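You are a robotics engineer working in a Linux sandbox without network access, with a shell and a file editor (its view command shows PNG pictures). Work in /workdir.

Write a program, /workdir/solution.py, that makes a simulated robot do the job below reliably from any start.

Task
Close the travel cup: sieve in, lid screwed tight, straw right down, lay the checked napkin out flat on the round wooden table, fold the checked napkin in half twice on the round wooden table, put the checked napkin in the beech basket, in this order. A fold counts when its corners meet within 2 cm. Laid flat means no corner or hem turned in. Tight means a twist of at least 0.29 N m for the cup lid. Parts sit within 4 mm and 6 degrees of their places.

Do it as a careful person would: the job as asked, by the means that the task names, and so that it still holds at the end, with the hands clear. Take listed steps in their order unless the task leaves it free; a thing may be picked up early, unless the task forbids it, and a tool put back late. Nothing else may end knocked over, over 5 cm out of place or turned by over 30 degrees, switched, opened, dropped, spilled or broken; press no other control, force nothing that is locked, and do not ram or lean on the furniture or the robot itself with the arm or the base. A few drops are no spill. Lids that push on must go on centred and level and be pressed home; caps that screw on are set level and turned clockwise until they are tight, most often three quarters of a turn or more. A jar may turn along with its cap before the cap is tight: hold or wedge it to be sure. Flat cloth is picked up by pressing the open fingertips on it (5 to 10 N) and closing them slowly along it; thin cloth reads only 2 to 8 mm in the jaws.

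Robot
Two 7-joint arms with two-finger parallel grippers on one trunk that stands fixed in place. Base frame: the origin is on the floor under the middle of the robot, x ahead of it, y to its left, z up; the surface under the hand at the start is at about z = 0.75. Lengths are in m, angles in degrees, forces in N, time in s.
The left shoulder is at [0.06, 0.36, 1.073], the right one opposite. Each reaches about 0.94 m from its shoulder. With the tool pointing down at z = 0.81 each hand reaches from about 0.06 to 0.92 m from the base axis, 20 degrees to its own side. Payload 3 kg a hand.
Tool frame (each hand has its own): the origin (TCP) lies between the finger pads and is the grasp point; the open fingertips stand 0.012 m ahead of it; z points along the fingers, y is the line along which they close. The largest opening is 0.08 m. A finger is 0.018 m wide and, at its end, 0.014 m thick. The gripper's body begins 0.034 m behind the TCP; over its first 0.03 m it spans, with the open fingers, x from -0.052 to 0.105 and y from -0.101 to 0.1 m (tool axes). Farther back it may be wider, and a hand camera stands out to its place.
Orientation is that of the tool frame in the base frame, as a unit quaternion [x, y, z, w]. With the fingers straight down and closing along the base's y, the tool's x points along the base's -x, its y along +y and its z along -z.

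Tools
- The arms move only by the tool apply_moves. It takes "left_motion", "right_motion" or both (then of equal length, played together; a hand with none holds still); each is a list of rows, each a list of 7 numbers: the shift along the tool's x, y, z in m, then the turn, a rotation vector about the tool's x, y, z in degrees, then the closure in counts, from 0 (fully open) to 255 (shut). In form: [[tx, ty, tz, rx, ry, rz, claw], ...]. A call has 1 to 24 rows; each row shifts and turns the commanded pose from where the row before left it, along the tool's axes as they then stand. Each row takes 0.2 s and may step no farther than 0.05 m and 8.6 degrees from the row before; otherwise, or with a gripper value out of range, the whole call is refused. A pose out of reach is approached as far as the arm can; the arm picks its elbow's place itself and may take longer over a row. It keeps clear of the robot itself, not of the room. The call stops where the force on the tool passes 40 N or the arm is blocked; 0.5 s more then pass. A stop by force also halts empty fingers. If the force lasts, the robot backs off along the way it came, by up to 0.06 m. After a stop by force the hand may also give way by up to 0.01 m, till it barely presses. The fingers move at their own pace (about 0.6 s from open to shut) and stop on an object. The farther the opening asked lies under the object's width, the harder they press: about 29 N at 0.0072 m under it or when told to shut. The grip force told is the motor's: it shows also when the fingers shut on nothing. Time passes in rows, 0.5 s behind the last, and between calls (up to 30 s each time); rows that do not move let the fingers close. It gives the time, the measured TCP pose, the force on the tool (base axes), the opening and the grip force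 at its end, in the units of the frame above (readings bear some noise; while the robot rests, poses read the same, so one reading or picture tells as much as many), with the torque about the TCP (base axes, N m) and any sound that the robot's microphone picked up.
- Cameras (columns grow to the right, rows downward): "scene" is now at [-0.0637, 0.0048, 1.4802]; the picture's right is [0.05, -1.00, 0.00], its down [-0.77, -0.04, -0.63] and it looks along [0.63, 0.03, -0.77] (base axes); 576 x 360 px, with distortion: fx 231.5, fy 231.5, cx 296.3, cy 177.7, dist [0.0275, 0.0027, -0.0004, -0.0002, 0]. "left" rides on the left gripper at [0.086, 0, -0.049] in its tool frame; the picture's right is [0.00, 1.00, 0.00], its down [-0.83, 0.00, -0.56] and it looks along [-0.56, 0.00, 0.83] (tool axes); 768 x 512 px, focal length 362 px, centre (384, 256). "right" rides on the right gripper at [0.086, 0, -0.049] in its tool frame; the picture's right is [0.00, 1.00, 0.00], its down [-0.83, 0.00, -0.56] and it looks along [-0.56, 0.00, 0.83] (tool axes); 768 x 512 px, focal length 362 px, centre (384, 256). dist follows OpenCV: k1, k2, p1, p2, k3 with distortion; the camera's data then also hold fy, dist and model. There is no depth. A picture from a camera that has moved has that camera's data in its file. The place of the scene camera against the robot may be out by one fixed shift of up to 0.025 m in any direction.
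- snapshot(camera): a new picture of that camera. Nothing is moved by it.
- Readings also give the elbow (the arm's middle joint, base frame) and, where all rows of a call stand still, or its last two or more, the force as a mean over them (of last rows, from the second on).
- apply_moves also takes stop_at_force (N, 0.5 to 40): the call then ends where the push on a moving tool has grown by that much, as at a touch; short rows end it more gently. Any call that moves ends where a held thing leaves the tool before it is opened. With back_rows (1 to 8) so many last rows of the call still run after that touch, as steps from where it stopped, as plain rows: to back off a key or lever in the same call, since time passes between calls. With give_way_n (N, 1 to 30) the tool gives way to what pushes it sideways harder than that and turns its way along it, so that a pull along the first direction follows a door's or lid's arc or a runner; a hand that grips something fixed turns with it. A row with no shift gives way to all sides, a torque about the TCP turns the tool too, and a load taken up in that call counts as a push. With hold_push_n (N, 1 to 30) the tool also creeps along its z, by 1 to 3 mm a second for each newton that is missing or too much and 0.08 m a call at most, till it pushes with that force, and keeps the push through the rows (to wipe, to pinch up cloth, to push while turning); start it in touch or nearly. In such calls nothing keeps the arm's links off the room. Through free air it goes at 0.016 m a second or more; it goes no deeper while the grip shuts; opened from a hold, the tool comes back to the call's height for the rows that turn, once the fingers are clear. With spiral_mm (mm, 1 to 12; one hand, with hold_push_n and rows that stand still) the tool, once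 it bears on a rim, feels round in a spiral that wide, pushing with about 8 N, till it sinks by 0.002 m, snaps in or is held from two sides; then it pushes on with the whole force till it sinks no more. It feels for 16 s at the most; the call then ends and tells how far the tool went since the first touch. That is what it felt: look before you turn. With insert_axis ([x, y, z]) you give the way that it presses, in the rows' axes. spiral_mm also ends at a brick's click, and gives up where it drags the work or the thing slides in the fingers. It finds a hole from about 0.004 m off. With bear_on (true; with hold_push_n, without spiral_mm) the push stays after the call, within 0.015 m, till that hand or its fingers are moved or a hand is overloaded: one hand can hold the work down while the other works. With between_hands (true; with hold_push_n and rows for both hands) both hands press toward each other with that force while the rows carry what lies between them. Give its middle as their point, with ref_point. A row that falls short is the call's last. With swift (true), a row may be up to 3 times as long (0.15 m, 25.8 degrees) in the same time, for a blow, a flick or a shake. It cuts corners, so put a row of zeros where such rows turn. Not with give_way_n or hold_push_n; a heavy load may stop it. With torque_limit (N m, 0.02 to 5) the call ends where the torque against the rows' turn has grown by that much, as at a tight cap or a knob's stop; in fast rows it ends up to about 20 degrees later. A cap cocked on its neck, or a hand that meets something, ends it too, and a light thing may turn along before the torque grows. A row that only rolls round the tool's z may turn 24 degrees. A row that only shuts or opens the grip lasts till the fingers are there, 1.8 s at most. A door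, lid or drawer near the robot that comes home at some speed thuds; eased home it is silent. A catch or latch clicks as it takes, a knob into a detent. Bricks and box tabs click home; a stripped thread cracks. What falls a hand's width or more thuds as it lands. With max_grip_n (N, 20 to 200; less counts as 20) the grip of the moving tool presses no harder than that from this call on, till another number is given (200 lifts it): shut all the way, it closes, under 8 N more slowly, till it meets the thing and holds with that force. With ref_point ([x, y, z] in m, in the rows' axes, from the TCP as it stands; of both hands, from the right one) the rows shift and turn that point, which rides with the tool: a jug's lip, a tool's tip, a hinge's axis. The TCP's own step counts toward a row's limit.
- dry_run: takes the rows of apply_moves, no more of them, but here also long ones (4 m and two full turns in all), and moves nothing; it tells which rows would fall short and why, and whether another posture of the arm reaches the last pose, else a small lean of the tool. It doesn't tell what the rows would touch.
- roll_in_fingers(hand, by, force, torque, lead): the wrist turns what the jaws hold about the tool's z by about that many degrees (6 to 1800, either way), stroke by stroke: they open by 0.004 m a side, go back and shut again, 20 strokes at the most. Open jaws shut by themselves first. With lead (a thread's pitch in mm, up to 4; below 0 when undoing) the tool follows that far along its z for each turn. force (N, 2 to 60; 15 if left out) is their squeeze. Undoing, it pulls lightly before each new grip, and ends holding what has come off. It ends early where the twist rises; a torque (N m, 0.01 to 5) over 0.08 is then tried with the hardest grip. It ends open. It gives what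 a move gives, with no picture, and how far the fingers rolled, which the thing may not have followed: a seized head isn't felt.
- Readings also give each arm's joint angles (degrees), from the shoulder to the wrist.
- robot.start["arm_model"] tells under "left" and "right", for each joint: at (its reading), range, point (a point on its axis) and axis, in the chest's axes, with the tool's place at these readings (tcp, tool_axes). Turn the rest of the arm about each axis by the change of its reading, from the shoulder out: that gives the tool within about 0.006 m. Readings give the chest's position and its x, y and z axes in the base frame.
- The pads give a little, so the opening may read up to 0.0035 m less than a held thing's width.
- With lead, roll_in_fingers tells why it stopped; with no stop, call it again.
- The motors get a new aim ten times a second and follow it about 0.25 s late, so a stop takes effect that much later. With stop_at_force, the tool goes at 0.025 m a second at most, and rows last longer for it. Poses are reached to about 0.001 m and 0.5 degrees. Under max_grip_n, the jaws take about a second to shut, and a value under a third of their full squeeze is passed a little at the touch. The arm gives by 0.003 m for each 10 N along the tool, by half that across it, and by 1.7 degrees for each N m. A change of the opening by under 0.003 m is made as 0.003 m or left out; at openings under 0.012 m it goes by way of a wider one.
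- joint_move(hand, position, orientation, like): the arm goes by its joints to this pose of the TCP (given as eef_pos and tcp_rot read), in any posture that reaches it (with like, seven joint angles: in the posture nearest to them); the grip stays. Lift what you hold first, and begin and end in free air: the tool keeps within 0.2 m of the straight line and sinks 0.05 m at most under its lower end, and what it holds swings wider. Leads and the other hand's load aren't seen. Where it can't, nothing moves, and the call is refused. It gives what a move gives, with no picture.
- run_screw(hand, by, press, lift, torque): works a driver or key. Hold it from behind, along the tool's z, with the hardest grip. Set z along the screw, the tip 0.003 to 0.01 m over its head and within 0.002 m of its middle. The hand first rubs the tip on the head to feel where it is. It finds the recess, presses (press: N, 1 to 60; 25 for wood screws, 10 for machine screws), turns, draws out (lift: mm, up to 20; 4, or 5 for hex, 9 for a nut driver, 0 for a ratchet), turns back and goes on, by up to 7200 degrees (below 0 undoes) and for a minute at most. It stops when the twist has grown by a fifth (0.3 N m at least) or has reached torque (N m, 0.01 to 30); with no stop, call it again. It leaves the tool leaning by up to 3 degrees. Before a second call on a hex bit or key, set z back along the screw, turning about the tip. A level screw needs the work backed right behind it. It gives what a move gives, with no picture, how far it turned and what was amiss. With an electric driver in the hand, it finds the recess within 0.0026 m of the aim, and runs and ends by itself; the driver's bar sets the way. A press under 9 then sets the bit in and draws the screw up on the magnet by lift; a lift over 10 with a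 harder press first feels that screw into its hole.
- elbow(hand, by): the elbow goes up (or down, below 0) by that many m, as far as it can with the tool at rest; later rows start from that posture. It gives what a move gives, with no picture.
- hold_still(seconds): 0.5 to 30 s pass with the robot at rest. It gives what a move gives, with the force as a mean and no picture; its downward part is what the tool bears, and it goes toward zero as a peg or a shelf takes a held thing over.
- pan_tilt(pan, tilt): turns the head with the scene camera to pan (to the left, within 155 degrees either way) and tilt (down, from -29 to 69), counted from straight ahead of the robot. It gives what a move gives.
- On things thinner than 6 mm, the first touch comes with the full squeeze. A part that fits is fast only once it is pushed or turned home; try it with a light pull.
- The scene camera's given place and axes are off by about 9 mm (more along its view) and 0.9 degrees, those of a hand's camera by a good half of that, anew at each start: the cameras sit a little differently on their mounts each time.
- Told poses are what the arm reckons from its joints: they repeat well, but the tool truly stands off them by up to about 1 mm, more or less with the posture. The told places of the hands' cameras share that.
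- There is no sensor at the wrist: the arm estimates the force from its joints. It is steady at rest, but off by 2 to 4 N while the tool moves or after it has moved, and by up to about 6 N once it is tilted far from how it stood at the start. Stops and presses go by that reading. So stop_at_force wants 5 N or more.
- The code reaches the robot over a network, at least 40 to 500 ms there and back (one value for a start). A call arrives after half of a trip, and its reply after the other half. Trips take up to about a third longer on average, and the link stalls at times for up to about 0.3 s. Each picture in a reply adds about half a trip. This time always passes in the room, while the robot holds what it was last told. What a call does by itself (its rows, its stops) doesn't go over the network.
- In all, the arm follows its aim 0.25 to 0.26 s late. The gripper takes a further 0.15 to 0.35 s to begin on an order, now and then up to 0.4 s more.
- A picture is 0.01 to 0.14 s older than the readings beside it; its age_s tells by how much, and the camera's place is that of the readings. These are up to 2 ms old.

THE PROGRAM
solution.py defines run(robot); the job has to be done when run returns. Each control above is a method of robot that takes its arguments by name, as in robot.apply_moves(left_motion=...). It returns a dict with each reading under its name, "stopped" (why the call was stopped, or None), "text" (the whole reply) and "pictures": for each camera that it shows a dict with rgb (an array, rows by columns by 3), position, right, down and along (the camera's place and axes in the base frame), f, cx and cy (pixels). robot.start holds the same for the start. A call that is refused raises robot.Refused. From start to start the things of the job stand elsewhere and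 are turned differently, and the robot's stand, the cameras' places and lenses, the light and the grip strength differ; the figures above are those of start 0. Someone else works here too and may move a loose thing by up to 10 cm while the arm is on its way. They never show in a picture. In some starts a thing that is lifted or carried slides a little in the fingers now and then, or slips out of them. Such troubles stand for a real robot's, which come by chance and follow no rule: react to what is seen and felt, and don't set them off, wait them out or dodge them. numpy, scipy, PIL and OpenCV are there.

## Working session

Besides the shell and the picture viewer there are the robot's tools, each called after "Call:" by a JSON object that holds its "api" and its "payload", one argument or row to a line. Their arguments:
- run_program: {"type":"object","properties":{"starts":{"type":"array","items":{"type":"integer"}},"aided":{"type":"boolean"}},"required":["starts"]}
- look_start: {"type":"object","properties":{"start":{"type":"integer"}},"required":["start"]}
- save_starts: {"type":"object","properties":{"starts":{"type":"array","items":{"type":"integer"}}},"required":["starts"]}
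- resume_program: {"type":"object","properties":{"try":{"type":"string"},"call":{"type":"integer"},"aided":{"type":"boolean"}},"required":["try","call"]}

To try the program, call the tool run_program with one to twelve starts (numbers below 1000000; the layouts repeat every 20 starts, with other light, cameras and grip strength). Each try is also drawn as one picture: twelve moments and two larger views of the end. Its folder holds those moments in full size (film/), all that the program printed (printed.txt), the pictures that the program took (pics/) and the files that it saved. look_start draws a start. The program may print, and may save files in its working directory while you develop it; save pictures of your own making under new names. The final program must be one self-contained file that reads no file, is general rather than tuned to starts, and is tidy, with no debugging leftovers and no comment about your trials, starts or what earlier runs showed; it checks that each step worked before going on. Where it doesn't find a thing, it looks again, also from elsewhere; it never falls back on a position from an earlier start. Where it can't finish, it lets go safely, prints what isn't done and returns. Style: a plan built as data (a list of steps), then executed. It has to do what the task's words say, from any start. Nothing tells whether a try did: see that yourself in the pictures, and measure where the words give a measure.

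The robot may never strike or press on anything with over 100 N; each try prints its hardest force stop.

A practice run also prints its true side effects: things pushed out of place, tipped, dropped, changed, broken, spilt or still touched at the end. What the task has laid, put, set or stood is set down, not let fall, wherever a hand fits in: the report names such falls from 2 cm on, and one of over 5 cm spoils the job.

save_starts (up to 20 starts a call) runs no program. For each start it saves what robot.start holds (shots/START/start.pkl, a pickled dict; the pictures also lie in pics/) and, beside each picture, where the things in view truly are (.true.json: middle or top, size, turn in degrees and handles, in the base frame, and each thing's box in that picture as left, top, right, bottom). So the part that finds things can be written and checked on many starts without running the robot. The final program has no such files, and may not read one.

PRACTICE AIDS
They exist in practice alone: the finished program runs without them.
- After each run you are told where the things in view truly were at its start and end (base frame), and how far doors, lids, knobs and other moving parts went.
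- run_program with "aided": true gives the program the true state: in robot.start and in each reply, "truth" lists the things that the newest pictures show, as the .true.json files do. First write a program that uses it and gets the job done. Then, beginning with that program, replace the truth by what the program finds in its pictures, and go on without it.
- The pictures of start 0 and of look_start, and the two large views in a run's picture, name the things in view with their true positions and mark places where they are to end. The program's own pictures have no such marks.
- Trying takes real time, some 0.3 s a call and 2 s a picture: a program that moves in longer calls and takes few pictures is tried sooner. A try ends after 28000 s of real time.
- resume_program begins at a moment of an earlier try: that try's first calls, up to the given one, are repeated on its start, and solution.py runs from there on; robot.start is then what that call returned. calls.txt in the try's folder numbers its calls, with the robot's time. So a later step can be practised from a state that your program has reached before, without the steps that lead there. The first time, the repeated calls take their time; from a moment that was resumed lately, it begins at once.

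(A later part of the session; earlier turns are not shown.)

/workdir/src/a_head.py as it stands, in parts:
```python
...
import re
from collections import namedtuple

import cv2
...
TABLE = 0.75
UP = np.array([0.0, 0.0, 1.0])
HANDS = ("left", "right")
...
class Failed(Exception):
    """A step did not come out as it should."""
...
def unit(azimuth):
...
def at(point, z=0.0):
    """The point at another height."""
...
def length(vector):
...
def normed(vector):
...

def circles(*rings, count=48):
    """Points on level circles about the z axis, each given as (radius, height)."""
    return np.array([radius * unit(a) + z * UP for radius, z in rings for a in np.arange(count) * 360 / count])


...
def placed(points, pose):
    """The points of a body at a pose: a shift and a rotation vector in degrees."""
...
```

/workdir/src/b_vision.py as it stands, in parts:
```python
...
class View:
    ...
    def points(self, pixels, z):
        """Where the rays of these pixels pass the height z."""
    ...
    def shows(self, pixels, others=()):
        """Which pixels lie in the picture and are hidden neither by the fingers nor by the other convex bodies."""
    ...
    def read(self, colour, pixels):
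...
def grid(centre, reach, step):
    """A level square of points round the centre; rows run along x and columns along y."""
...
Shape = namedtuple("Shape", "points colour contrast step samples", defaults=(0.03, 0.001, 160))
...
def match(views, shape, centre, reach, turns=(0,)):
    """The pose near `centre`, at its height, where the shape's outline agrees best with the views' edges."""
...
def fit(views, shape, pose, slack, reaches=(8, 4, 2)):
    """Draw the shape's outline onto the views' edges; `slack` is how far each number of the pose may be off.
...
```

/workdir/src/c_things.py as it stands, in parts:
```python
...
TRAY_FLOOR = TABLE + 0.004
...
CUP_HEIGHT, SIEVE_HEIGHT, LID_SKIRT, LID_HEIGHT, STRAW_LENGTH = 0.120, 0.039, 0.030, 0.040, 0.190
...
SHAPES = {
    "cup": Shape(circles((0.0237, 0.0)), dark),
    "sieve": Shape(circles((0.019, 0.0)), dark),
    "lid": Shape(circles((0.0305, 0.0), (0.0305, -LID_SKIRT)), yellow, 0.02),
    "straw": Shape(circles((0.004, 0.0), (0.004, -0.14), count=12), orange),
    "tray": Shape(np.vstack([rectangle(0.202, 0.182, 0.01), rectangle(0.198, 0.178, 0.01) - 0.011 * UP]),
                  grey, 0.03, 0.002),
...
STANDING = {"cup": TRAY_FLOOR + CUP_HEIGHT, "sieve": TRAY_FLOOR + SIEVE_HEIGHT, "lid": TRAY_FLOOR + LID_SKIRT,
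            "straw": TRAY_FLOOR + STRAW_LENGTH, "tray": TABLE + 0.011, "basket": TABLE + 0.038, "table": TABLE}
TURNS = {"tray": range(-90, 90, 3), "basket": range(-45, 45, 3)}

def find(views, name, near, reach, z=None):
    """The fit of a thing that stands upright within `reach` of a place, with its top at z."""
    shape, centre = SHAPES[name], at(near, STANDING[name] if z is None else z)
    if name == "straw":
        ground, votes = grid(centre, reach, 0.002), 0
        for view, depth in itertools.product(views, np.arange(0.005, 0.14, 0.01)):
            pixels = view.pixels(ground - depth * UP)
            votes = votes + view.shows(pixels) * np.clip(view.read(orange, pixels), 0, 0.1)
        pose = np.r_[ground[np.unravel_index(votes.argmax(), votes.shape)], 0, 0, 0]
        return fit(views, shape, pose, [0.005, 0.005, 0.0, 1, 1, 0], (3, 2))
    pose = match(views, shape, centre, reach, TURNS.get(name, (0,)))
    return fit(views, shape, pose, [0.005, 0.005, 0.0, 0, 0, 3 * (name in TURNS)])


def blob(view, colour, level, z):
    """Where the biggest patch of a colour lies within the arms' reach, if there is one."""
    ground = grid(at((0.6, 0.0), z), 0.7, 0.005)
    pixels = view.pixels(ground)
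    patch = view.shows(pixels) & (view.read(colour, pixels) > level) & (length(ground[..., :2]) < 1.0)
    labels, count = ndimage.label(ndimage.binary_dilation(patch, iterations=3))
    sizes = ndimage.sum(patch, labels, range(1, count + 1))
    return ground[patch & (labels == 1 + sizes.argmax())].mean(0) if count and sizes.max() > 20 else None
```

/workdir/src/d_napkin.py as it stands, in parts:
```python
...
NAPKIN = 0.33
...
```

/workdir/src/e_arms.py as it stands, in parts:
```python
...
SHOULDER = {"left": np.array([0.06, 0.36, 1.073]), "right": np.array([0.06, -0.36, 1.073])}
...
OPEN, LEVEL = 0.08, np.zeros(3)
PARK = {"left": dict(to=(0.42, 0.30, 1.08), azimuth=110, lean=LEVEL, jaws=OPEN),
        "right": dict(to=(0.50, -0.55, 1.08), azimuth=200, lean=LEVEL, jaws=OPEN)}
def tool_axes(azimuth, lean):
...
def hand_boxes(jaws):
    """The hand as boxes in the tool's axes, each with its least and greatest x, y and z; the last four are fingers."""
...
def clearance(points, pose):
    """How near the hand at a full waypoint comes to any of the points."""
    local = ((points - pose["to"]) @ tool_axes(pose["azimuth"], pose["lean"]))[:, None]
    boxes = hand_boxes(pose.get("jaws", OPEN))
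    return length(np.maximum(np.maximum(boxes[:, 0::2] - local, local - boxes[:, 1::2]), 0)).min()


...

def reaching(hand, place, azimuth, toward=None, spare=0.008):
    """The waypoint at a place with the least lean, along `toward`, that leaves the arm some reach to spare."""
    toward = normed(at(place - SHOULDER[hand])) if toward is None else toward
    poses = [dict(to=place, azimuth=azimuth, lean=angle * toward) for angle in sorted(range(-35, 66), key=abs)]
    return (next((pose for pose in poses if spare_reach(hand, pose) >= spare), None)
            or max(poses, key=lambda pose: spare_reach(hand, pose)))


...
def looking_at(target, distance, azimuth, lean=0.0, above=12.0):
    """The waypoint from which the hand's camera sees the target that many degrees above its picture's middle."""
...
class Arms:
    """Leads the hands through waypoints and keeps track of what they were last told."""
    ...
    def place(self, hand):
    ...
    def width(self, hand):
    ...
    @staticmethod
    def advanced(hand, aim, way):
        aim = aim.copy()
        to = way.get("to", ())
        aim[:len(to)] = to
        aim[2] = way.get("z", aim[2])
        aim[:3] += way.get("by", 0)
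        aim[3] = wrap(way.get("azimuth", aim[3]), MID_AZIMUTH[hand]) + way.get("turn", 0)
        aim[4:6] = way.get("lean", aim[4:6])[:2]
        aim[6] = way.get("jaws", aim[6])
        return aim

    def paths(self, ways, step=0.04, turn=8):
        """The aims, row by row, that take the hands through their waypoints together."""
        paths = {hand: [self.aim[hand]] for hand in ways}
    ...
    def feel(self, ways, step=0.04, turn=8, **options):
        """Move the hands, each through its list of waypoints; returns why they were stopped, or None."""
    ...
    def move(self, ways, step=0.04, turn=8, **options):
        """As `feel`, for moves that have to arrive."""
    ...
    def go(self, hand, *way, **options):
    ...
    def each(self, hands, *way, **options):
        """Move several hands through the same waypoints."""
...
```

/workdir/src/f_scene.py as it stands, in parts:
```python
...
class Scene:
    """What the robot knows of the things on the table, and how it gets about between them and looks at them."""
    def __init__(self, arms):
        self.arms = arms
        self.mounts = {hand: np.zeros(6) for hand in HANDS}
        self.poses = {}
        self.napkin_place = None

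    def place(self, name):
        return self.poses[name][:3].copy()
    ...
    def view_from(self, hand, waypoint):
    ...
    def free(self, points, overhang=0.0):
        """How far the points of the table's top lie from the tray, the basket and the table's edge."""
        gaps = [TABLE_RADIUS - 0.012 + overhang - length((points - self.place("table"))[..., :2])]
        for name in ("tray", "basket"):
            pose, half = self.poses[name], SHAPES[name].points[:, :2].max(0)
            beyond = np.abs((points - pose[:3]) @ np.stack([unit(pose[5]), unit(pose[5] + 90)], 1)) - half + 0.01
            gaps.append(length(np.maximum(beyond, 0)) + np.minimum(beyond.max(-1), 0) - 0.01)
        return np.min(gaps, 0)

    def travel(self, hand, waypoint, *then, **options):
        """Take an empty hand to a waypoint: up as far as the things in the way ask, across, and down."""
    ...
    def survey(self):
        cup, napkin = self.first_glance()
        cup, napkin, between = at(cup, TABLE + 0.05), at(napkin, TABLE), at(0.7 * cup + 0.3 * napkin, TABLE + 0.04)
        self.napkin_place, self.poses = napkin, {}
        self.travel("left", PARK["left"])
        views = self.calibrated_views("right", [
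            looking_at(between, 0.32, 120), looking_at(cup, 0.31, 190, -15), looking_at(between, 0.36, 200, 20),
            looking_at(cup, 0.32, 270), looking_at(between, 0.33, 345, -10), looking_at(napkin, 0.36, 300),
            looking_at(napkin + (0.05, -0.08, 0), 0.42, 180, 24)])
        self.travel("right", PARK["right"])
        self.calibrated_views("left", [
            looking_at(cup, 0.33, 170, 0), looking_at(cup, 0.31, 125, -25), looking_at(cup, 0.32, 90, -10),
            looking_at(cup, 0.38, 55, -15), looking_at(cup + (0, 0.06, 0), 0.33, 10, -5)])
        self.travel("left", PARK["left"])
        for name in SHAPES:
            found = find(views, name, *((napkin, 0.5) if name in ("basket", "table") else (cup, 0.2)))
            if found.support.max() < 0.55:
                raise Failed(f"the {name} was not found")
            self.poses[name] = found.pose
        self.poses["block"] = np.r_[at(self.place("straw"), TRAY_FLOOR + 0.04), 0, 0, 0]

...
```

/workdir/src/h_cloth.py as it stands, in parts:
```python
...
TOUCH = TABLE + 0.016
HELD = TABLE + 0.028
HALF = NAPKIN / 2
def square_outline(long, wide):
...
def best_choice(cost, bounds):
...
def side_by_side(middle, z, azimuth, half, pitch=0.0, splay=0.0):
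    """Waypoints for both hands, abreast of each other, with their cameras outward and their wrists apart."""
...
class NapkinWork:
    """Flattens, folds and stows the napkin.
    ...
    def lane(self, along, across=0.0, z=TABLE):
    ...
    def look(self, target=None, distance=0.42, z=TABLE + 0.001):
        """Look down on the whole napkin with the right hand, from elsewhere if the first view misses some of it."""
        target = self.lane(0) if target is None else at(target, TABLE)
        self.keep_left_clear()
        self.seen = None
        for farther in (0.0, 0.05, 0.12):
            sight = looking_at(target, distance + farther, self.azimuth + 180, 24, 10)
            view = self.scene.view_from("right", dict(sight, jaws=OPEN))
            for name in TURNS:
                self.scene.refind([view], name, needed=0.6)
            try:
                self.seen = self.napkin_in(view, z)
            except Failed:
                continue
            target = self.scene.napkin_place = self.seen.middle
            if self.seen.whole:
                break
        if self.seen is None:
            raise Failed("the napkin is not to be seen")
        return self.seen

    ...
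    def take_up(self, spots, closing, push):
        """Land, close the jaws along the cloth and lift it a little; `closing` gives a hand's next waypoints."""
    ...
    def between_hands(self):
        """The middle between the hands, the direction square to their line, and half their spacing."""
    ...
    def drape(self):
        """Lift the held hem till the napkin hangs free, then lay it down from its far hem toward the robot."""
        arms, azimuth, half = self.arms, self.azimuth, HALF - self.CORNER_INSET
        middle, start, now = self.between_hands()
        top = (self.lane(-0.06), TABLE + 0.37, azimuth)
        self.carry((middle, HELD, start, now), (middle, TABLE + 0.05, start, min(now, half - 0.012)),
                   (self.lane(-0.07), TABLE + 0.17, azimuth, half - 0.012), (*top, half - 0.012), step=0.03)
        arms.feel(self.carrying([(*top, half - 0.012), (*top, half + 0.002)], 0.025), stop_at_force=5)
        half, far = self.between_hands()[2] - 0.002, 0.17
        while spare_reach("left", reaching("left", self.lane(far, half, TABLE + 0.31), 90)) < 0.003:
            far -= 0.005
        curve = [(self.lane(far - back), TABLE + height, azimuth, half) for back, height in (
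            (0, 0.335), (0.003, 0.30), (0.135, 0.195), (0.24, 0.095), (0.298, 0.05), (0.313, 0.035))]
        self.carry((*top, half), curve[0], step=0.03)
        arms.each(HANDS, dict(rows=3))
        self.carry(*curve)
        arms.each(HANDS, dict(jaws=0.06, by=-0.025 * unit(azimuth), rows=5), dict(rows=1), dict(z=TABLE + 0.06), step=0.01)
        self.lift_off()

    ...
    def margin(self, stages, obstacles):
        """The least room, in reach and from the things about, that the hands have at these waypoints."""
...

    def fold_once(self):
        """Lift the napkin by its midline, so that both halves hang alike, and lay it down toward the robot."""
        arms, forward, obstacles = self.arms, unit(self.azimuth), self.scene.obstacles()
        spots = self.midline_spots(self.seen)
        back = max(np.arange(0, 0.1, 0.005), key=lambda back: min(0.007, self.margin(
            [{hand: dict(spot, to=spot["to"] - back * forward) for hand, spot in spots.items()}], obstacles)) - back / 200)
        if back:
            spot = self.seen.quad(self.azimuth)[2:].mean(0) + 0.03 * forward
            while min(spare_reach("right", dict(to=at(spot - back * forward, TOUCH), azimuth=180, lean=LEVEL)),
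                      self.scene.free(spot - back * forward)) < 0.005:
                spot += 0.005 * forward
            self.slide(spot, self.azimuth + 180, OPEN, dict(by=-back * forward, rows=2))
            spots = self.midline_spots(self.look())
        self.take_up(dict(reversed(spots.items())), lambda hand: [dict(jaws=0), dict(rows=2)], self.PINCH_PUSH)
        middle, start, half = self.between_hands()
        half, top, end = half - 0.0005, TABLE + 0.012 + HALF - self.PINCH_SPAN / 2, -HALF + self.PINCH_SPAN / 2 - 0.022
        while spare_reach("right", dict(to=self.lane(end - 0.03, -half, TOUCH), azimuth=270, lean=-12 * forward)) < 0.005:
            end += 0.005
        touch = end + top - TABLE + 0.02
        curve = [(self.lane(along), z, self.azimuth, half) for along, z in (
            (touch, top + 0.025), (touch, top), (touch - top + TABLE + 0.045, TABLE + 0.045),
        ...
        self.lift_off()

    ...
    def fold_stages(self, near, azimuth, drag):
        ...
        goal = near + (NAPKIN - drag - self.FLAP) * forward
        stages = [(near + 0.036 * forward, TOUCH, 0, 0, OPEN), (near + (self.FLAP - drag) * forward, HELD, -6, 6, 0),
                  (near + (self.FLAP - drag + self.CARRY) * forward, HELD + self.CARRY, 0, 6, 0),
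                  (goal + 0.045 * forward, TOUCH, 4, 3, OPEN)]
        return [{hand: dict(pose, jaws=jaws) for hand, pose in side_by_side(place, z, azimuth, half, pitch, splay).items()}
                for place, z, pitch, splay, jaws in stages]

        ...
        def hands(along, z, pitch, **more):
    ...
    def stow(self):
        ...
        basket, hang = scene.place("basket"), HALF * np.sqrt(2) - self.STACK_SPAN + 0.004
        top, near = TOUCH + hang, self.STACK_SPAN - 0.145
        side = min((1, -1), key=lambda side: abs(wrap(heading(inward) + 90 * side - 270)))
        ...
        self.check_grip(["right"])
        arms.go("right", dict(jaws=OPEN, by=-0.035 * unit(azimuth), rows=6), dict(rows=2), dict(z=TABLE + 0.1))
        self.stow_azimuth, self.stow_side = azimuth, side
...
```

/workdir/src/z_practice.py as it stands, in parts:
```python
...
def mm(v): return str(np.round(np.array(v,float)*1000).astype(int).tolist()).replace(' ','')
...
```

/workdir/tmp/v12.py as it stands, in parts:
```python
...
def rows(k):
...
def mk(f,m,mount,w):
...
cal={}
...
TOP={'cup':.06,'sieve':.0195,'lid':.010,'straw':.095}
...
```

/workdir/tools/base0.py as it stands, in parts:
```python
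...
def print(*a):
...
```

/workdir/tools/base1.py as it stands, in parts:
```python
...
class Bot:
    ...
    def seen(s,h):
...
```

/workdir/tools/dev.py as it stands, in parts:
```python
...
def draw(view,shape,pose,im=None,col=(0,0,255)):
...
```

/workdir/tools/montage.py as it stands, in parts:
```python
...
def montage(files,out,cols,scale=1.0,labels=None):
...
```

```bash
cd /workdir && python3 - <<'E'
import re
def sub(f,a,b,n=1):
    s=open(f).read(); assert s.count(a)>=1,(f,a); open(f,'w').write(s.replace(a,b) if n==0 else s.replace(a,b,n))
# ---- arms
f='src/e_arms.py'
sub(f,'''    """How near the hand at a full waypoint comes to any of the points."""
    local = ((points - pose["to"]) @ tool_axes(pose["azimuth"], pose["lean"]))[:, None]
    boxes = hand_boxes(pose.get("jaws", OPEN))
    return length(np.maximum(np.maximum(boxes[:, 0::2] - local, local - boxes[:, 1::2]), 0)).min()
''','''    """How near the hand at a full waypoint comes to any of the points; below zero where one lies inside it."""
    local = ((points - pose["to"]) @ tool_axes(pose["azimuth"], pose["lean"]))[:, None]
    boxes = hand_boxes(pose.get("jaws", OPEN))
    return box_distance(np.maximum(boxes[:, 0::2] - local, local - boxes[:, 1::2])).min()
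''')
sub(f,'''def reaching(hand, place, azimuth, toward=None, spare=0.008):
    """The waypoint at a place with the least lean, along `toward`, that leaves the arm some reach to spare."""
    toward = normed(at(place - SHOULDER[hand])) if toward is None else toward
    poses = [dict(to=place, azimuth=azimuth, lean=angle * toward) for angle in sorted(range(-35, 66), key=abs)]
''','''def reaching(hand, place, azimuth, toward=None, spare=0.008, lean=LEVEL):
    """The waypoint at a place with the least further lean, along `toward`, that leaves the arm reach to spare."""
    toward = normed(at(place - SHOULDER[hand])) if toward is None else toward
    poses = [dict(to=place, azimuth=azimuth, lean=lean + angle * toward) for angle in sorted(range(-35, 66), key=abs)]
''')
sub(f,'''    def advanced(hand, aim, way):
        aim = aim.copy()
''','''    def advanced(hand, before, way):
        """The aim at a waypoint; the hand leans further where the arm would not get there otherwise."""
        aim = before.copy()
''')
sub(f,'''        aim[6] = way.get("jaws", aim[6])
        return aim
''','''        aim[6] = way.get("jaws", aim[6])
        if length((aim - before)[:3]) > 0.005:
            aim[4:6] = reaching(hand, aim[:3], aim[3], spare=0.001, lean=at(aim[4:6]))["lean"][:2]
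        return aim
''')
sub('src/a_head.py','''def circles(''','''def box_distance(beyond):
    """The signed distance from a box, given how far a point lies beyond its faces along each axis."""
    return length(np.maximum(beyond, 0)) + np.minimum(beyond.max(-1), 0)


def circles(''')
# ---- scene
f='src/f_scene.py'
sub(f,"gaps.append(length(np.maximum(beyond, 0)) + np.minimum(beyond.max(-1), 0) - 0.01)","gaps.append(box_distance(beyond) - 0.01)")
sub(f,'''        self.poses = {}
        self.napkin_place = None
''','''        self.poses = {}
        self.in_cup = ["cup"]
        self.napkin_place = None
''')
s=open(f).read(); i=s.index('        for name in SHAPES:\n            found')
s=s[:i]+'''        for name in STANDING:
            found = find(views, name, *((napkin, 0.5) if name in ("basket", "table") else (cup, 0.2)))
            if found.support.max() < 0.55:
                raise Failed(f"the {name} was not found")
            self.note(name, found.pose)

    def note(self, name, pose):
        """Record where a thing is, and with it whatever it holds or is held by."""
        self.poses[name] = pose
        if name in self.in_cup:
            for part in self.in_cup:
                self.poses[part][:2] = pose[:2]
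        elif name == "straw":
            self.poses["block"] = np.r_[at(pose, TRAY_FLOOR + 0.04), 0, 0, 0]

    def refind(self, views, name, reach=0.12, needed=0.55):
        """Bring a thing's pose up to date; returns whether the views show it."""
        found = find(views, name, self.place(name), reach, self.place(name)[2])
        if found.support.min() >= needed:
            self.note(name, found.pose)
        return found.support.min() >= needed
'''
open(f,'w').write(s)
# ---- things
f='src/c_things.py'
s=open(f).read(); i=s.index('def find('); j=s.index('def blob(')
s=s[:i]+'''def straw_end(views, places, inward):
    """Which of these places is an end of the straw, if it runs from there in the given directions."""
    votes = 0
    for view, run in itertools.product(views, np.r_[-0.022:-0.005:0.004, 0.002:0.03:0.005, 0.03:0.14:0.015]):
        pixels = view.pixels(places + run * inward)
        votes = votes + np.sign(run) * view.shows(pixels) * np.clip(view.read(orange, pixels), 0, 0.1)
    return places[np.unravel_index(votes.argmax(), votes.shape)]


def find(views, name, near, reach, z=None):
    """The fit of a thing that stands upright within `reach` of a place, with its top at z."""
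    shape, centre = SHAPES[name], at(near, STANDING[name] if z is None else z)
    if name == "straw":
        pose = np.r_[straw_end(views, grid(centre, reach, 0.002), -UP), 0, 0, 0]
        return fit(views, shape, pose, [0.005, 0.005, 0, 0, 0, 0])
    pose = match(views, shape, centre, reach, TURNS.get(name, (0,)))
    found = fit(views, shape, pose, [0.005, 0.005, 0.003, 0, 0, 3 * (name in TURNS)])
    return found._replace(pose=np.r_[at(found.pose, centre[2]), found.pose[3:]])


def trace(views, name, place, tilt=0.0):
    """The fit of a thing that should be close to a place; its size in the pictures tells its distance."""
    return fit(views, SHAPES[name], np.r_[place, 0, 0, 0], [0.003, 0.003, 0.004, tilt, tilt, 0], (16, 8, 4, 2))


'''+s[j:]
s=s.replace('''    "straw": Shape(circles((0.004, 0.0), (0.004, -0.14), count=12), orange),
''','''    "spout": Shape(circles((0.0045, 0.0), count=24), dark, samples=48),
    "straw": Shape(circles((0.004, 0.0), (0.004, -0.05), count=24), orange),
    "straw tip": Shape(circles((0.004, 0.0), (0.004, 0.025), count=24), orange),
''')
open(f,'w').write(s)
E
cat > tmp/v14.py <<'E'
__name__='x'; exec(open('/workdir/tmp/v12.py').read())
ims=[]
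for k in (0,1,2,15):
    R=rows(k); print('start',k)
    for f,T,m in R[8:]:
        out=[]; v=mk(f,m,cal[k],.06); top={n:T[n][0]+TOP[n]*UP for n in TOP if n in T}
        held=[n for n in top if n!='cup' and length((top[n]-m[0])[:2])<0.005 and abs(top[n][2]-m[0][2])<(0.025 if n=='straw' else 0.012)]
        if 'straw' in top and length((top['straw']-m[0])[:2])<0.005 and top['straw'][2]<0.96 and m[0][2]<1.01:
            v=mk(f,m,cal[k],.04); r=find([v],'straw',top['straw']+[.01,.02,0],.12,top['straw'][2]); out.append(f"straw{mm(r.pose[:3]-top['straw'])}s{r.support[0]:.2f}")
        if held and held[-1]!='straw' and m[0][2]>0.92:
            n=held[-1]; t={'sieve':'cup','lid':'sieve'}[n]; v=mk(f,m,cal[k],{'sieve':.045,'lid':.06}[n])
            if t in top and length((top[n]-top[t])[:2])<0.01:
                a=trace([v],n,top[n]+[.001,.002,.002],1.5); b=trace([v],t,top[t]+[.002,-.001,0]); e=(a.pose[:3]-top[n])-(b.pose[:3]-top[t])
                out.append(f'{n}-{t} tool{mm(e@m[1])} tilt{np.round(a.pose[3:5],1)} s{a.support[0]:.2f} {b.support[0]:.2f}')
        if held==['straw'] and m[0][2]>1.05 and length((top['straw']-top['lid'])[:2])<.01:
            v=mk(f,m,cal[k],.008); l=find([v],'lid',top['lid'],.1,top['lid'][2]); b=fit([v],SHAPES['spout'],l.pose+[0,0,.01,0,0,0],[.002,.002,0,0,0,0],(4,2))
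            out.append(f"lid{mm(l.pose[:3]-top['lid'])} spout{mm(b.pose[:3]-top['lid'])}s{b.support[0]:.2f}")
            im=draw(v,SHAPES['spout'],b.pose); im=draw(v,SHAPES['lid'],l.pose,im); c=v.pixels(b.pose[:3]).astype(int); ims.append(im[c[1]-60:c[1]+60,c[0]-60:c[0]+60])
        if not held and m[0][2]>0.94:
            for n in('sieve','lid'):
                if n in top and length((top[n]-m[0])[:2])<0.005 and not(n=='sieve' and top['lid'][2]>.85):
                    r=find([v],n,top[n]+[.01,.02,0],.12,top[n][2]); out.append(f"{n}{mm(r.pose[:3]-top[n])}s{r.support[0]:.2f}")
        if out: print(f[-13:-10],round(m[0][2],3),*out)
montage(ims,'tmp/m.png',4,3)
E
python3 tmp/v14.py
```

```text
start 0
022 0.95 sieve[-0.7,-1.4,0.0]s1.00
034 0.94 sieve-cup tool[1.0,0.3,0.6] tilt[-0.2 -0.2] s0.83 0.62
036 0.925 sieve-cup tool[0.6,0.3,0.1] tilt[-0.2 -0.2] s0.85 0.56
041 0.97 sieve[-0.7,-1.1,0.0]s0.99
043 0.949 lid[0.1,0.1,0.0]s0.97
055 0.95 lid-sieve tool[-1.1,-0.5,0.8] tilt[-0.1  1.4] s0.96 0.45
057 0.925 lid-sieve tool[0.4,0.6,-7.5] tilt[-0.4  0.3] s0.98 0.26
110 1.0 lid[-1.1,-0.2,0.0]s0.94
112 0.966 straw[3.1,0.3,0.0]s0.79
115 0.925 straw[3.1,1.1,0.0]s0.93
121 1.1 lid[0.6,-0.3,0.0] spout[-0.1,-0.1,10.0]s1.00
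124 1.09 lid[0.4,0.0,0.0] spout[-0.2,0.6,10.0]s1.00
130 0.999 straw[2.0,0.0,0.0]s0.64 lid[-0.7,-0.4,0.0]s0.82
start 1
023 0.951 sieve[-0.9,1.0,0.0]s1.00
034 0.94 sieve-cup tool[-1.2,0.4,3.1] tilt[-0.2  0.1] s0.78 0.71
037 0.926 sieve-cup tool[-1.8,0.5,3.8] tilt[-0.4 -0.2] s0.78 0.55
041 0.97 sieve[-0.7,0.5,0.0]s1.00
044 0.95 lid[-1.0,1.3,0.0]s0.95
056 0.95 lid-sieve tool[0.2,-0.1,0.5] tilt[0.  0.8] s0.96 0.53
058 0.925 lid-sieve tool[-9.5,-0.9,6.6] tilt[-0.3 -0.1] s0.99 0.31
118 0.966 straw[-0.9,0.5,0.0]s0.57
120 0.925 straw[4.2,1.9,0.0]s0.98
127 1.1 lid[-0.4,1.2,0.0] spout[-1.7,0.6,10.0]s1.00
129 1.09 lid[-0.6,1.1,0.0] spout[-1.7,0.7,10.0]s0.81
135 0.999 straw[0.2,0.4,0.0]s0.82 lid[-0.2,1.4,0.0]s0.78
start 2
022 0.951 sieve[0.6,0.5,0.0]s1.00
032 0.969 sieve[0.6,-0.3,0.0]s1.00
034 0.95 sieve[0.2,-0.0,0.0]s1.00
045 0.939 sieve-cup tool[-1.1,0.4,2.7] tilt[-0.3 -0.3] s0.85 0.66
047 0.924 sieve-cup tool[-1.1,0.8,3.4] tilt[-0.3 -0.4] s0.84 0.57
052 0.97 sieve[0.4,-0.3,0.0]s1.00
054 0.95 lid[1.0,1.3,0.0]s0.99
066 0.95 lid-sieve tool[-0.4,-0.2,0.7] tilt[-0.1  0.4] s0.97 0.55
068 0.925 lid-sieve tool[-10.2,-1.8,8.1] tilt[-0.1 -0.6] s1.00 0.35
122 1.0 lid[1.7,0.8,0.0]s0.94
124 0.967 straw[2.4,2.2,0.0]s0.96
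127 0.925 straw[3.8,2.0,0.0]s0.97
133 1.101 lid[-1.5,0.4,0.0] spout[-0.9,0.9,10.0]s1.00
136 1.09 lid[-1.4,0.6,0.0] spout[-1.3,1.0,10.0]s0.83
142 0.999 straw[1.7,0.8,0.0]s0.91 lid[-1.2,0.4,0.0]s0.90
start 15
023 0.95 sieve[0.3,-0.5,0.0]s1.00
035 0.94 sieve-cup tool[-1.5,0.3,3.8] tilt[0.  0.1] s0.77 0.59
037 0.925 sieve-cup tool[-2.3,0.5,3.5] tilt[0.  0.1] s0.79 0.57
042 0.97 sieve[0.4,-0.5,0.0]s1.00
044 0.95 lid[0.2,0.2,0.0]s0.95
057 0.95 lid-sieve tool[0.7,0.1,0.4] tilt[-0.3  1.4] s0.94 0.51
059 0.925 lid-sieve tool[-3.7,-0.7,-0.1] tilt[-0.4  1.1] s0.94 0.31
116 1.0 lid[-0.4,-0.2,0.0]s0.85
119 0.966 straw[0.5,-0.2,0.0]s0.90
121 0.924 straw[4.7,1.5,0.0]s0.98
128 1.099 lid[0.1,-0.1,0.0] spout[-0.0,0.2,10.0]s1.00
130 1.09 lid[-0.2,-0.2,0.0] spout[-0.8,-0.2,10.0]s0.94
136 0.998 straw[1.9,-0.0,0.0]s0.94 lid[0.3,-0.3,0.0]s0.93
```

View /workdir/tmp/m.png

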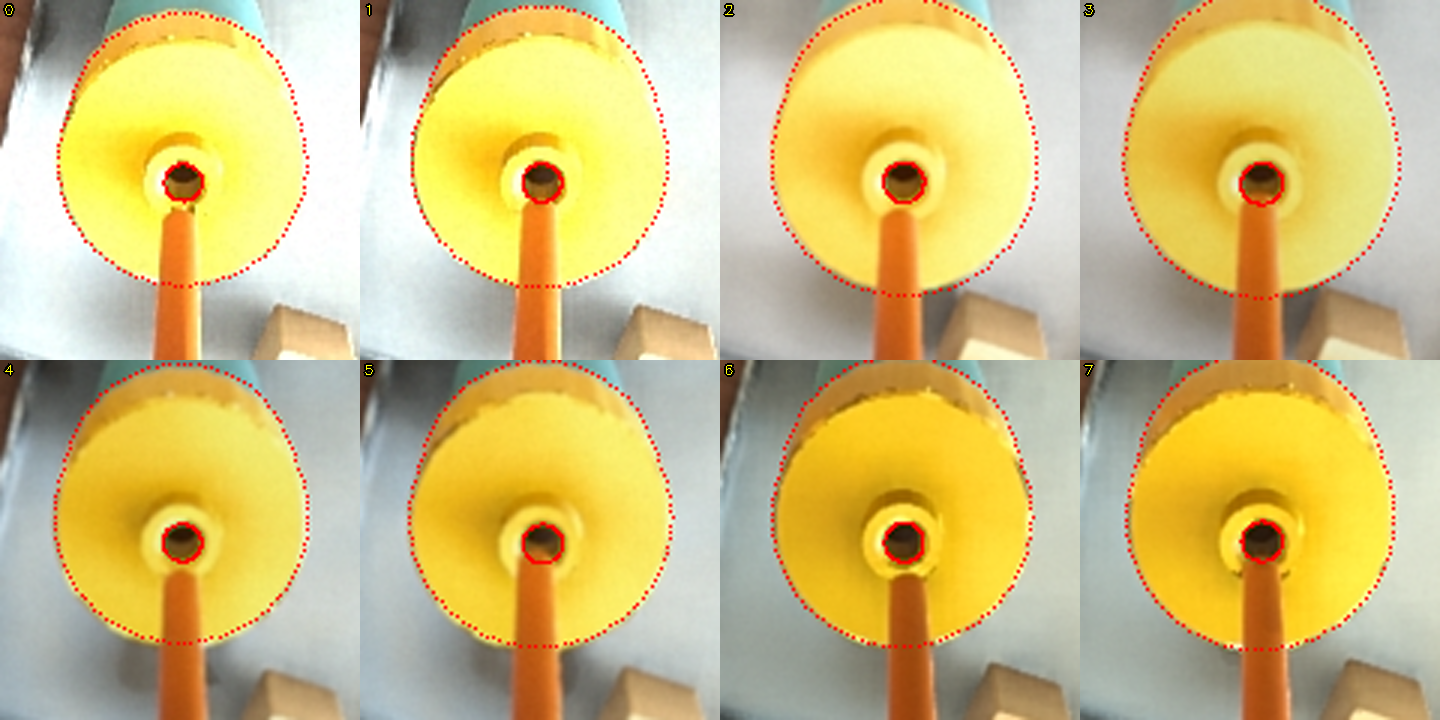

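```bash
cd /workdir && cat > src/g_cup.py <<'E'

# ---------------------------------------------------------------- the cup's steps

# How far under its top a part is gripped, the opening before and the width after, the force, and the azimuth liked.
Grip = namedtuple("Grip", "depth opening width force azimuth")
GRIPS = {"sieve": Grip(-0.003, 0.07, 0.045, 20, 320), "lid": Grip(0.005, OPEN, 0.060, 200, 335),
         "straw": Grip(0.019, 0.04, 0.0074, 20, 270)}
SEATED = {"sieve": TRAY_FLOOR + 0.135, "lid": TRAY_FLOOR + 0.142, "straw": TRAY_FLOOR + 0.194}
CUP_WIDTH, CUP_WAIST, THREAD_PITCH = 0.052, TRAY_FLOOR + 0.064, 0.004
TIGHT = 0.5  # N m; what the task asks and the readings' error on top


class CupWork:
    """Puts the cup together with the right hand; the left one holds it against the turning and watches the straw."""

    def __init__(self, arms, scene):
        self.arms, self.scene = arms, scene
        self.held, self.taken_from, self.side, self.twist = None, None, None, 0.0

    # -- picking up

    def grasp(self, name):
        """The waypoint for gripping a part that keeps the hand clearest of the other things."""
        grip, obstacles = GRIPS[name], self.scene.obstacles(name, *(["block"] if name == "straw" else []))
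        place = self.scene.place(name) - grip.depth * UP

        def pose(azimuth):
            return dict(reaching("right", place + 0.05 * UP, azimuth, spare=0.004), to=place, jaws=grip.opening)

        def worth(pose):
            room = min(clearance(obstacles, dict(pose, to=place + z * UP)) for z in np.arange(0, 0.2, 0.025))
            return min(room, 0.008) - 1e-5 * abs(pose["azimuth"] - grip.azimuth)

        return max(map(pose, range(105, 380, 5)), key=worth)

    def search(self, name):
        """Look for a part from farther off and from other sides."""
        for distance, azimuth, lean in ((0.30, 190, 0), (0.34, 280, 0), (0.45, 160, 20)):
            view = self.scene.view_from("right", looking_at(self.scene.place(name), distance, azimuth, lean))
            if self.scene.refind([view], name, 0.16):
                return
        raise Failed(f"the {name} is not to be seen standing")

    def hover(self, name):
        """Bring the open right hand over a part and see just where it stands."""
        scene = self.scene
        for _ in range(4):
            before = scene.place(name)
            view = scene.view_from("right", dict(self.grasp(name), z=max(0.96, before[2] + 0.04)))
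            if not scene.refind([view], name):
                self.search(name)
            elif length(scene.place(name) - before) < 0.012:
                for other in {*GRIPS, scene.in_cup[-1]} - {name, *scene.in_cup[:-1]}:
                    scene.refind([view], other, needed=0.85)
                return
        raise Failed(f"the {name} does not stay in one place")

    def expect(self, name, support=0.5):
        """Make sure that a part still stands where it was last seen."""
        found = trace([self.scene.view("right")], name, self.scene.place(name))
        if found.support[0] < support or length((found.pose[:3] - self.scene.place(name))[:2]) > 0.007:
            raise Failed(f"the {name} has moved")

    def holds(self, name):
        return abs(self.arms.width("right") - GRIPS[name].width) < 0.003

    def pick(self, name):
        arms = self.arms
        self.hover(name)
        grasp = self.grasp(name)
        self.scene.travel("right", dict(grasp, z=self.scene.place(name)[2] + 0.025), dict(rows=2))
        self.expect(name)
        arms.go("right", grasp, dict(rows=2), stop_at_force=7)
        self.expect(name)
        arms.go("right", dict(jaws=0), max_grip_n=GRIPS[name].force)
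        if not self.holds(name):
            raise Failed(f"the {name} does not sit right in the jaws")
        self.held, self.taken_from = name, grasp
        self.carry(dict(by=0.045 * UP), step=0.015)

    def carry(self, *way, **options):
        self.arms.go("right", *way, dict(rows=2), **options)
        if not self.holds(self.held):
            raise Failed(f"the {self.held} has slipped out")

    def lower(self, z, force=7):
        """Lower the right hand gently toward a height; returns whether it touched on the way."""
        stop = self.arms.feel({"right": [dict(z=z)]}, step=0.01, stop_at_force=force)
        if not self.holds(self.held):
            raise Failed(f"the {self.held} has slipped out")
        return bool(stop)

    def release(self):
        self.arms.go("right", dict(jaws=GRIPS[self.held].opening))
        self.held = None
        self.arms.go("right", dict(z=max(0.97, self.arms.aim["right"][2] + 0.06)), dict(rows=2))

    # -- the sieve and the lid

    def seat(self, name):
        """Set a part on top of the cup."""
        arms, scene, base = self.arms, self.scene, self.scene.in_cup[-1]
        self.pick(name)
        aside = -0.06 * unit(self.taken_from["azimuth"])
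        for height in (1.0, 1.0, 1.08, 1.0, 1.08):
            self.carry(dict(z=height), dict(to=at(scene.place(base) + aside, height)))
            view = scene.view("right")
            part = trace([view], name, arms.place("right") + GRIPS[name].depth * UP, 1.5).pose
            if length(part[3:5]) > 3.5:
                self.carry(dict(lean=arms.aim["right"][4:6] + (part[4], -part[3])))
                continue
            if not scene.refind([view], base, 0.15):
                continue
            hang = arms.place("right") - part[:3]
            seat = at(scene.place(base), SEATED[name]) + hang
            self.carry(dict(to=seat + 0.06 * UP), dict(to=seat + 0.036 * UP))
            if self.lower(seat[2] - 0.012) and arms.place("right")[2] < seat[2] + 0.007:
                scene.poses[name][:3] = seat - hang
                return self.release()
        raise Failed(f"the {name} does not go onto the cup")

    def is_seated(self, name):
        scene = self.scene
        if not scene.refind([view := scene.view("right")], name):
            return False
        found = trace([view], name, scene.place(name), 1.5)
        if length(found.pose[3:5]) > 5 or length((found.pose[:3] - scene.place("cup"))[:2]) > 0.008:
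            return False
        scene.in_cup.append(name)
        return True

    def from_side(self, back, z=CUP_WAIST):
        """The waypoint of the left hand, lying level and facing the cup, that far back from it."""
        return dict(to=at(self.scene.place("cup") - back * unit(self.side), z), azimuth=self.side,
                    lean=90 * unit(self.side))

    def side_door(self):
        """The waypoint by which the left hand gets into and out of lying level."""
        return dict(to=at(self.scene.place("cup") + (-0.14, 0.26, 0), 1.0), azimuth=60, lean=85 * unit(60), jaws=OPEN)

    def hold_cup(self):
        """Take the cup by its waist with the left hand, while the right one watches it from above."""
        arms, obstacles = self.arms, self.scene.obstacles(*self.scene.in_cup)
        self.hover("lid")
        entering, room = self.side is None, {}
        for self.side in (-10, -25, -40, -55):
            room[self.side] = min(0.01, *(clearance(obstacles, self.from_side(back)) for back in (0, 0.04, 0.08)))
        self.side = max(room, key=room.get)
        arms.go("right", dict(to=at(self.scene.place("lid"), 0.96), azimuth=self.side + 360))
        arms.go("left", *[self.side_door()] * entering, self.from_side(0.15, 0.9))
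        for back, options in ((0.11, {}), (0.06, {}), (0.0, dict(stop_at_force=7))):
            self.expect("lid")
            arms.go("left", self.from_side(back), **options)
        self.expect("lid")
        arms.go("left", dict(jaws=0), max_grip_n=200)
        if abs(arms.width("left") - CUP_WIDTH) > 0.004:
            raise Failed("the cup does not sit right in the jaws")
        self.scene.refind([self.scene.view("right")], "lid", 0.02)

    def leave_cup(self):
        """Open the left hand and draw it back to where it sees the lid's spout."""
        if self.side is not None and self.arms.place("left")[2] < 0.88:
            self.arms.go("left", dict(jaws=OPEN))
            self.arms.go("left", dict(by=-0.08 * unit(self.side)), step=0.012)
            self.arms.go("left", dict(by=-0.06 * unit(self.side), z=0.935))

    def park_left(self):
        if self.side is not None:
            self.arms.go("left", dict(self.side_door(), z=1.02), PARK["left"])
            self.side = None

    def tighten(self):
        """Turn on by small steps and take the twist from both hands at rest; returns whether it is enough."""
        for _ in range(7):
            self.arms.feel({"right": [dict(turn=-0.7), dict(rows=3)]})
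            self.twist = abs(self.arms.state["right_ft_torque"][2] - self.arms.state["left_ft_torque"][2]) / 2
            if self.twist >= TIGHT:
                return True
        return False

    def screw_lid(self):
        arms, stroke, self.twist = self.arms, 60, 0.0
        self.hold_cup()
        place, drop = self.scene.place("lid") - GRIPS["lid"].depth * UP, THREAD_PITCH * stroke / 360 * UP
        for turned in range(10):
            arms.go("right", dict(azimuth=self.side + 390, lean=LEVEL, jaws=OPEN))
            arms.go("right", dict(to=place - min(turned, 4) * drop))
            arms.go("right", dict(jaws=0), max_grip_n=200)
            stop = arms.feel({"right": [dict(turn=-stroke, by=-drop)]}, turn=3, torque_limit=0.4)
            tight = stop and self.tighten()
            arms.go("right", dict(jaws=OPEN))
            if tight:
                break
        arms.go("right", dict(z=0.98))
        self.leave_cup()
        self.scene.poses["lid"][2] = SEATED["lid"] - 0.003

    def is_lid_tight(self):
        return self.twist >= TIGHT and self.scene.refind([self.scene.view("right")], "lid")

    # -- the straw

    def straw_tip(self, near):
        """Where the held straw's tip is, from both cameras, each set right by how it sees the lid."""
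        scene, views = self.scene, {hand: self.scene.view(hand) for hand in HANDS}
        before = scene.place("lid")
        if not scene.refind([views["right"]], "lid"):
            raise Failed("the cup is not to be seen")
        if length(scene.place("lid") - before) > 0.012:
            return None
        for view in views.values():
            view.position = view.position + scene.place("lid") - trace([view], "lid", scene.place("lid")).pose[:3]
        places = np.vstack([grid(near + z * UP, 0.03, 0.0015) for z in np.arange(-0.014, 0.009, 0.002)])
        tip = straw_end(views.values(), places, normed(self.arms.place("right") - places))
        found = fit(views.values(), SHAPES["straw tip"], np.r_[tip, 0, 0, 0], [0.003, 0.003, 0.003, 1, 1, 0])
        if found.support.min() < 0.5:
            raise Failed("the straw's tip is not to be seen")
        return found.pose[:3]

    def aim_straw(self, hang, gap):
        """Bring the straw upright with its tip that far over the spout; returns the way from the tip to the hand."""
        arms = self.arms
        for corrections in range(6):
            spout = self.scene.place("lid") + (LID_HEIGHT - LID_SKIRT) * UP
            if not corrections or tip is None:
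                arms.move({"left": [self.from_side(0.14, 0.935), dict(rows=2)],
                           "right": [dict(to=spout + gap * UP + hang), dict(rows=2)]})
            tip = self.straw_tip(arms.place("right") - hang)
            if tip is None:
                continue
            hang, miss = arms.place("right") - tip, at(self.scene.place("lid"), spout[2] + gap) - tip
            if length(hang[:2]) > 0.007:
                self.carry(dict(lean=arms.aim["right"][4:6] + np.degrees(hang[:2] / hang[2]), by=miss - at(hang)))
                hang = length(hang) * UP
            elif length(miss[:2]) > 0.0007 + 0.0002 * corrections:
                self.carry(dict(by=miss))
            else:
                return hang
        raise Failed("the straw cannot be brought over the spout")

    def insert_straw(self):
        arms, scene, gap = self.arms, self.scene, 0.024
        self.pick("straw")
        hang, away = (STRAW_LENGTH - GRIPS["straw"].depth) * UP, at(scene.place("straw") - scene.place("lid"))
        spout = scene.place("lid")[2] + LID_HEIGHT - LID_SKIRT
        self.carry(dict(to=at(scene.place("lid") + 0.07 * normed(away), spout + gap) + hang), step=0.025)
        for _ in range(4):
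            hang = self.aim_straw(hang, gap)
            bottom = SEATED["straw"] - STRAW_LENGTH + hang[2]
            if not self.lower(spout - 0.012 + hang[2], 5):
                self.expect("lid")
                if self.lower(bottom - 0.012, 8) and arms.place("right")[2] < bottom + 0.006:
                    scene.poses["straw"][:3] = at(scene.place("lid"), SEATED["straw"])
                    return self.release()
            self.carry(dict(z=spout + gap + hang[2]), step=0.015)
        raise Failed("the straw does not go down")

    def is_straw_down(self):
        found = find([self.scene.view("right")], "straw", self.scene.place("lid"), 0.03, SEATED["straw"])
        if found.support[0] < 0.4 or length((found.pose[:3] - self.scene.place("lid"))[:2]) > 0.006:
            return False
        self.scene.in_cup.append("straw")
        self.park_left()
        return True

    def let_go(self):
        """Put a held part back where it came from and clear the hands."""
        arms, high = self.arms, 1.1 if self.held == "straw" else 1.0
        if self.held and self.holds(self.held):
            home = dict(self.taken_from, jaws=0)
            arms.go("right", dict(z=high), dict(home, to=at(home["to"], high)), dict(home, by=0.05 * UP))
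            arms.feel({"right": [dict(home, by=-0.003 * UP)]}, stop_at_force=7)
        self.held = None
        arms.feel({"right": [dict(jaws=OPEN), dict(rows=3), dict(z=max(arms.aim["right"][2], 0.98))]})
        self.leave_cup()
E
cat > src/y_plan.py <<'E'


# ---------------------------------------------------------------- the plan

# After a failure the hands let go and the plan goes on at the step named in `back_to`, or at the same one.
Step = namedtuple("Step", "name do check let_go tries back_to", defaults=(None,))


def make_plan(scene, cup, napkin):
    flat = "lay the napkin out flat"
    return [
        Step("find the things", scene.survey, scene.is_known, lambda: None, 3),
        Step("put the sieve in", partial(cup.seat, "sieve"), partial(cup.is_seated, "sieve"), cup.let_go, 6),
        Step("set the lid on", partial(cup.seat, "lid"), partial(cup.is_seated, "lid"), cup.let_go, 6),
        Step("screw the lid tight", cup.screw_lid, cup.is_lid_tight, cup.let_go, 5),
        Step("put the straw right down", cup.insert_straw, cup.is_straw_down, cup.let_go, 6),
        Step(flat, napkin.flatten, napkin.is_flat, napkin.let_go, 6),
        Step("fold the napkin once", napkin.fold_once, napkin.is_folded_once, napkin.let_go, 3, flat),
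        Step("fold the napkin twice", napkin.fold_twice, napkin.is_folded_twice, napkin.let_go, 3, flat),
        Step("put the napkin in the basket", napkin.stow, napkin.is_stowed, napkin.let_go, 3),
    ]


def execute(plan, troubles):
    """Work through the plan; returns the names of the steps that are not done."""
    names, failures, index = [step.name for step in plan], Counter(), 0
    while index < len(plan):
        step = plan[index]
        try:
            step.do()
            if not step.check():
                raise Failed("it does not look right")
            index += 1
        except troubles as trouble:
            print(f"Could not {step.name}: {trouble}")
            with suppress(*troubles):
                step.let_go()
            failures[step.name] += 1
            if failures[step.name] == step.tries:
                break
            index = names.index(step.back_to or step.name)
    return names[index:]


def run(robot):
    arms = Arms(robot)
    scene = Scene(arms)
    undone = execute(make_plan(scene, CupWork(arms, scene), NapkinWork(arms, scene)), (Failed, robot.Refused))
    print("Not done: " + "; ".join(undone) if undone else "The job is done.")
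E
python3 - <<'E'
def sub(f,a,b,n=1):
    s=open(f).read(); assert s.count(a)>=1,(f,a); open(f,'w').write(s.replace(a,b,n))
sub('src/a_head.py','from collections import namedtuple\n','from collections import Counter, namedtuple\nfrom contextlib import suppress\nfrom functools import partial\n')
sub('src/c_things.py','''    "spout": Shape(circles((0.0045, 0.0), count=24), dark, samples=48),\n''','')
f='src/f_scene.py'
sub(f,'''            if found.support.max() < 0.55:
                raise Failed(f"the {name} was not found")
            self.note(name, found.pose)
''','''            if found.support.max() >= 0.55:
                self.note(name, found.pose)

    def is_known(self):
        return all(name in self.poses for name in STANDING)
''')
f='src/h_cloth.py'
sub(f,'''            for name in TURNS:
                self.scene.refind([view], name, needed=0.6)
''','''            for name in ("tray", "basket", "lid"):
                self.scene.refind([view], name, needed=0.6)
''')
s=open(f).read(); i=s.index('        middle, start, half = self.between_hands()\n        half, top, end'); j=s.index('        arms.each(HANDS, dict(rows=3))\n        self.carry(*curve, step=0.015')
s=s[:i]+'''        middle, start, half = self.between_hands()
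        curve, half = [(*key, half - 0.0005) for key in curve], half - 0.0005
        forward = unit(curve[0][2])
        self.carry((middle, HELD, start, half), (middle, curve[0][1], start, half), curve[0], step=0.02, hinged=True)
'''+s[j:]
s=s.replace('''        self.take_up(dict(reversed(spots.items())), lambda''','''        curve = self.tent_curve(*best_choice(lambda choice: self.tent_cost(*choice, obstacles),
                                             [(-0.03, 0.06), (-0.03, 0.03), (-12, 12)]))
        self.take_up(dict(reversed(spots.items())), lambda''')
s=s.replace('''    def fold_once(self):''','''    def tent_curve(self, along, across, skew):
        """The keys by which the napkin, hanging from its midline, is laid down that far from the usual place."""
        azimuth, hang = self.azimuth + skew, HALF - self.PINCH_SPAN / 2 + 0.012
        end = self.lane(along - hang - 0.01, across)
        return [(end + ahead * unit(azimuth), TABLE + height, azimuth) for ahead, height in (
            (hang + 0.02, hang + 0.025), (hang + 0.02, hang), (hang / 2 + 0.02, hang / 2), (0.065, 0.045),
            (0.01, 0.03), (0, 0.022))]

    def tent_cost(self, along, across, skew, obstacles):
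        curve = self.tent_curve(along, across, skew)
        end, _, azimuth = curve[-1]
        stages = [side_by_side(*key, HALF - self.PINCH_INSET, pitch) for key, pitch in zip(curve, (6, 6, 0, 0, -8, -8))]
        stages = [{hand: dict(pose, jaws=0) for hand, pose in stage.items()} for stage in stages]
        strip = placed(square_outline(HALF, NAPKIN), np.r_[end + 0.055 * unit(azimuth), 0, 0, azimuth])
        gap = min(self.margin(stages, obstacles), self.scene.free(strip, 0.015).min())
        return -min(gap, 0.008) + 0.01 * (abs(along) + abs(across)) + 1e-4 * abs(skew)

    def fold_once(self):''')
s=s.replace('''        stages = [(near + 0.036 * forward, TOUCH, 0, 0, OPEN), (near + (self.FLAP - drag) * forward, HELD, -6, 6, 0),
                  (near + (self.FLAP - drag + self.CARRY) * forward, HELD + self.CARRY, 0, 6, 0),
                  (goal + 0.045 * forward, TOUCH, 4, 3, OPEN)]
''','''        stages = [(near + 0.036 * forward, TOUCH, 0, 0, OPEN), (near + (self.FLAP - drag) * forward, HELD, -6, 6, 0),
                  (near + (self.FLAP - drag + self.CARRY) * forward, HELD + self.CARRY, 0, 6, 0),
                  (goal - self.CARRY * forward, TOUCH + self.CARRY, 0, 6, 0), (goal - 0.026 * forward, TOUCH, 10, 3, 0),
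                  (goal + 0.01 * forward, TOUCH, 4, 3, OPEN), (goal + 0.045 * forward, TOUCH, 4, 3, OPEN)]
''')
s=s.replace("top, near = TOUCH + hang, self.STACK_SPAN - 0.145","top, near = TOUCH + hang, self.STACK_SPAN - 0.135")
s=s.replace("dict(jaws=OPEN, by=-0.035 * unit(azimuth), rows=6)","dict(jaws=0.06, by=-0.027 * unit(azimuth), rows=6)")
s+='''
    def let_go(self):
        """Set down whatever cloth the hands hold, open them and raise them."""
        arms = self.arms
        for hand in HANDS:
            if 0.0008 < arms.width(hand) < 0.02 and arms.aim[hand][2] > HELD + 0.03:
                arms.feel({hand: [dict(z=HELD + 0.03)]}, stop_at_force=10)
        arms.feel({hand: [dict(jaws=0.05), dict(rows=3), dict(z=max(arms.aim[hand][2], 0.88))] for hand in HANDS})
'''
open(f,'w').write(s)
E
sed -n 225,262p src/h_cloth.py
```

```text
        sharp = all(length(napkin.outline - corner).min() < 0.008 for corner in quad)
        return sharp and napkin.checks >= 98 and length(quad - np.roll(quad, 1, 0)).min() > NAPKIN - 0.012

    # -- the first fold

    def midline_spots(self, napkin):
        """Where the hands pinch the two ends of the line that halves the napkin."""
        far_left, far_right, near_right, near_left = napkin.quad(self.azimuth)
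        ends = {"left": far_left + self.PINCH_AT * normed(near_left - far_left),
                "right": far_right + self.PINCH_AT * normed(near_right - far_right)}
        left = normed(ends["left"] - ends["right"])
        return {hand: dict(to=at(napkin.edge(end - 0.04 * SIDE[hand] * left, SIDE[hand] * left)
                                 - self.PINCH_INSET * SIDE[hand] * left, TOUCH + 0.001),
                           azimuth=heading(SIDE[hand] * left), lean=LEVEL, jaws=self.PINCH_SPAN)
                for hand, end in ends.items()}

    def margin(self, stages, obstacles):
        """The least room, in reach and from the things about, that the hands have at these waypoints."""
        return min(min(spare_reach(hand, pose), clearance(obstacles, pose))
                   for stage in stages for hand, pose in stage.items())

    def tent_curve(self, along, across, skew):
        """The keys by which the napkin, hanging from its midline, is laid down that far from the usual place."""
        azimuth, hang = self.azimuth + skew, HALF - self.PINCH_SPAN / 2 + 0.012
        end = self.lane(along - hang - 0.01, across)
        return [(end + ahead * unit(azimuth), TABLE + height, azimuth) for ahead, height in (
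            (hang + 0.02, hang + 0.025), (hang + 0.02, hang), (hang / 2 + 0.02, hang / 2), (0.065, 0.045),
            (0.01, 0.03), (0, 0.022))]

    def tent_cost(self, along, across, skew, obstacles):
        curve = self.tent_curve(along, across, skew)
        end, _, azimuth = curve[-1]
        stages = [side_by_side(*key, HALF - self.PINCH_INSET, pitch) for key, pitch in zip(curve, (6, 6, 0, 0, -8, -8))]
        stages = [{hand: dict(pose, jaws=0) for hand, pose in stage.items()} for stage in stages]
        strip = placed(square_outline(HALF, NAPKIN), np.r_[end + 0.055 * unit(azimuth), 0, 0, azimuth])
        gap = min(self.margin(stages, obstacles), self.scene.free(strip, 0.015).min())
        return -min(gap, 0.008) + 0.01 * (abs(along) + abs(across)) + 1e-4 * abs(skew)
```

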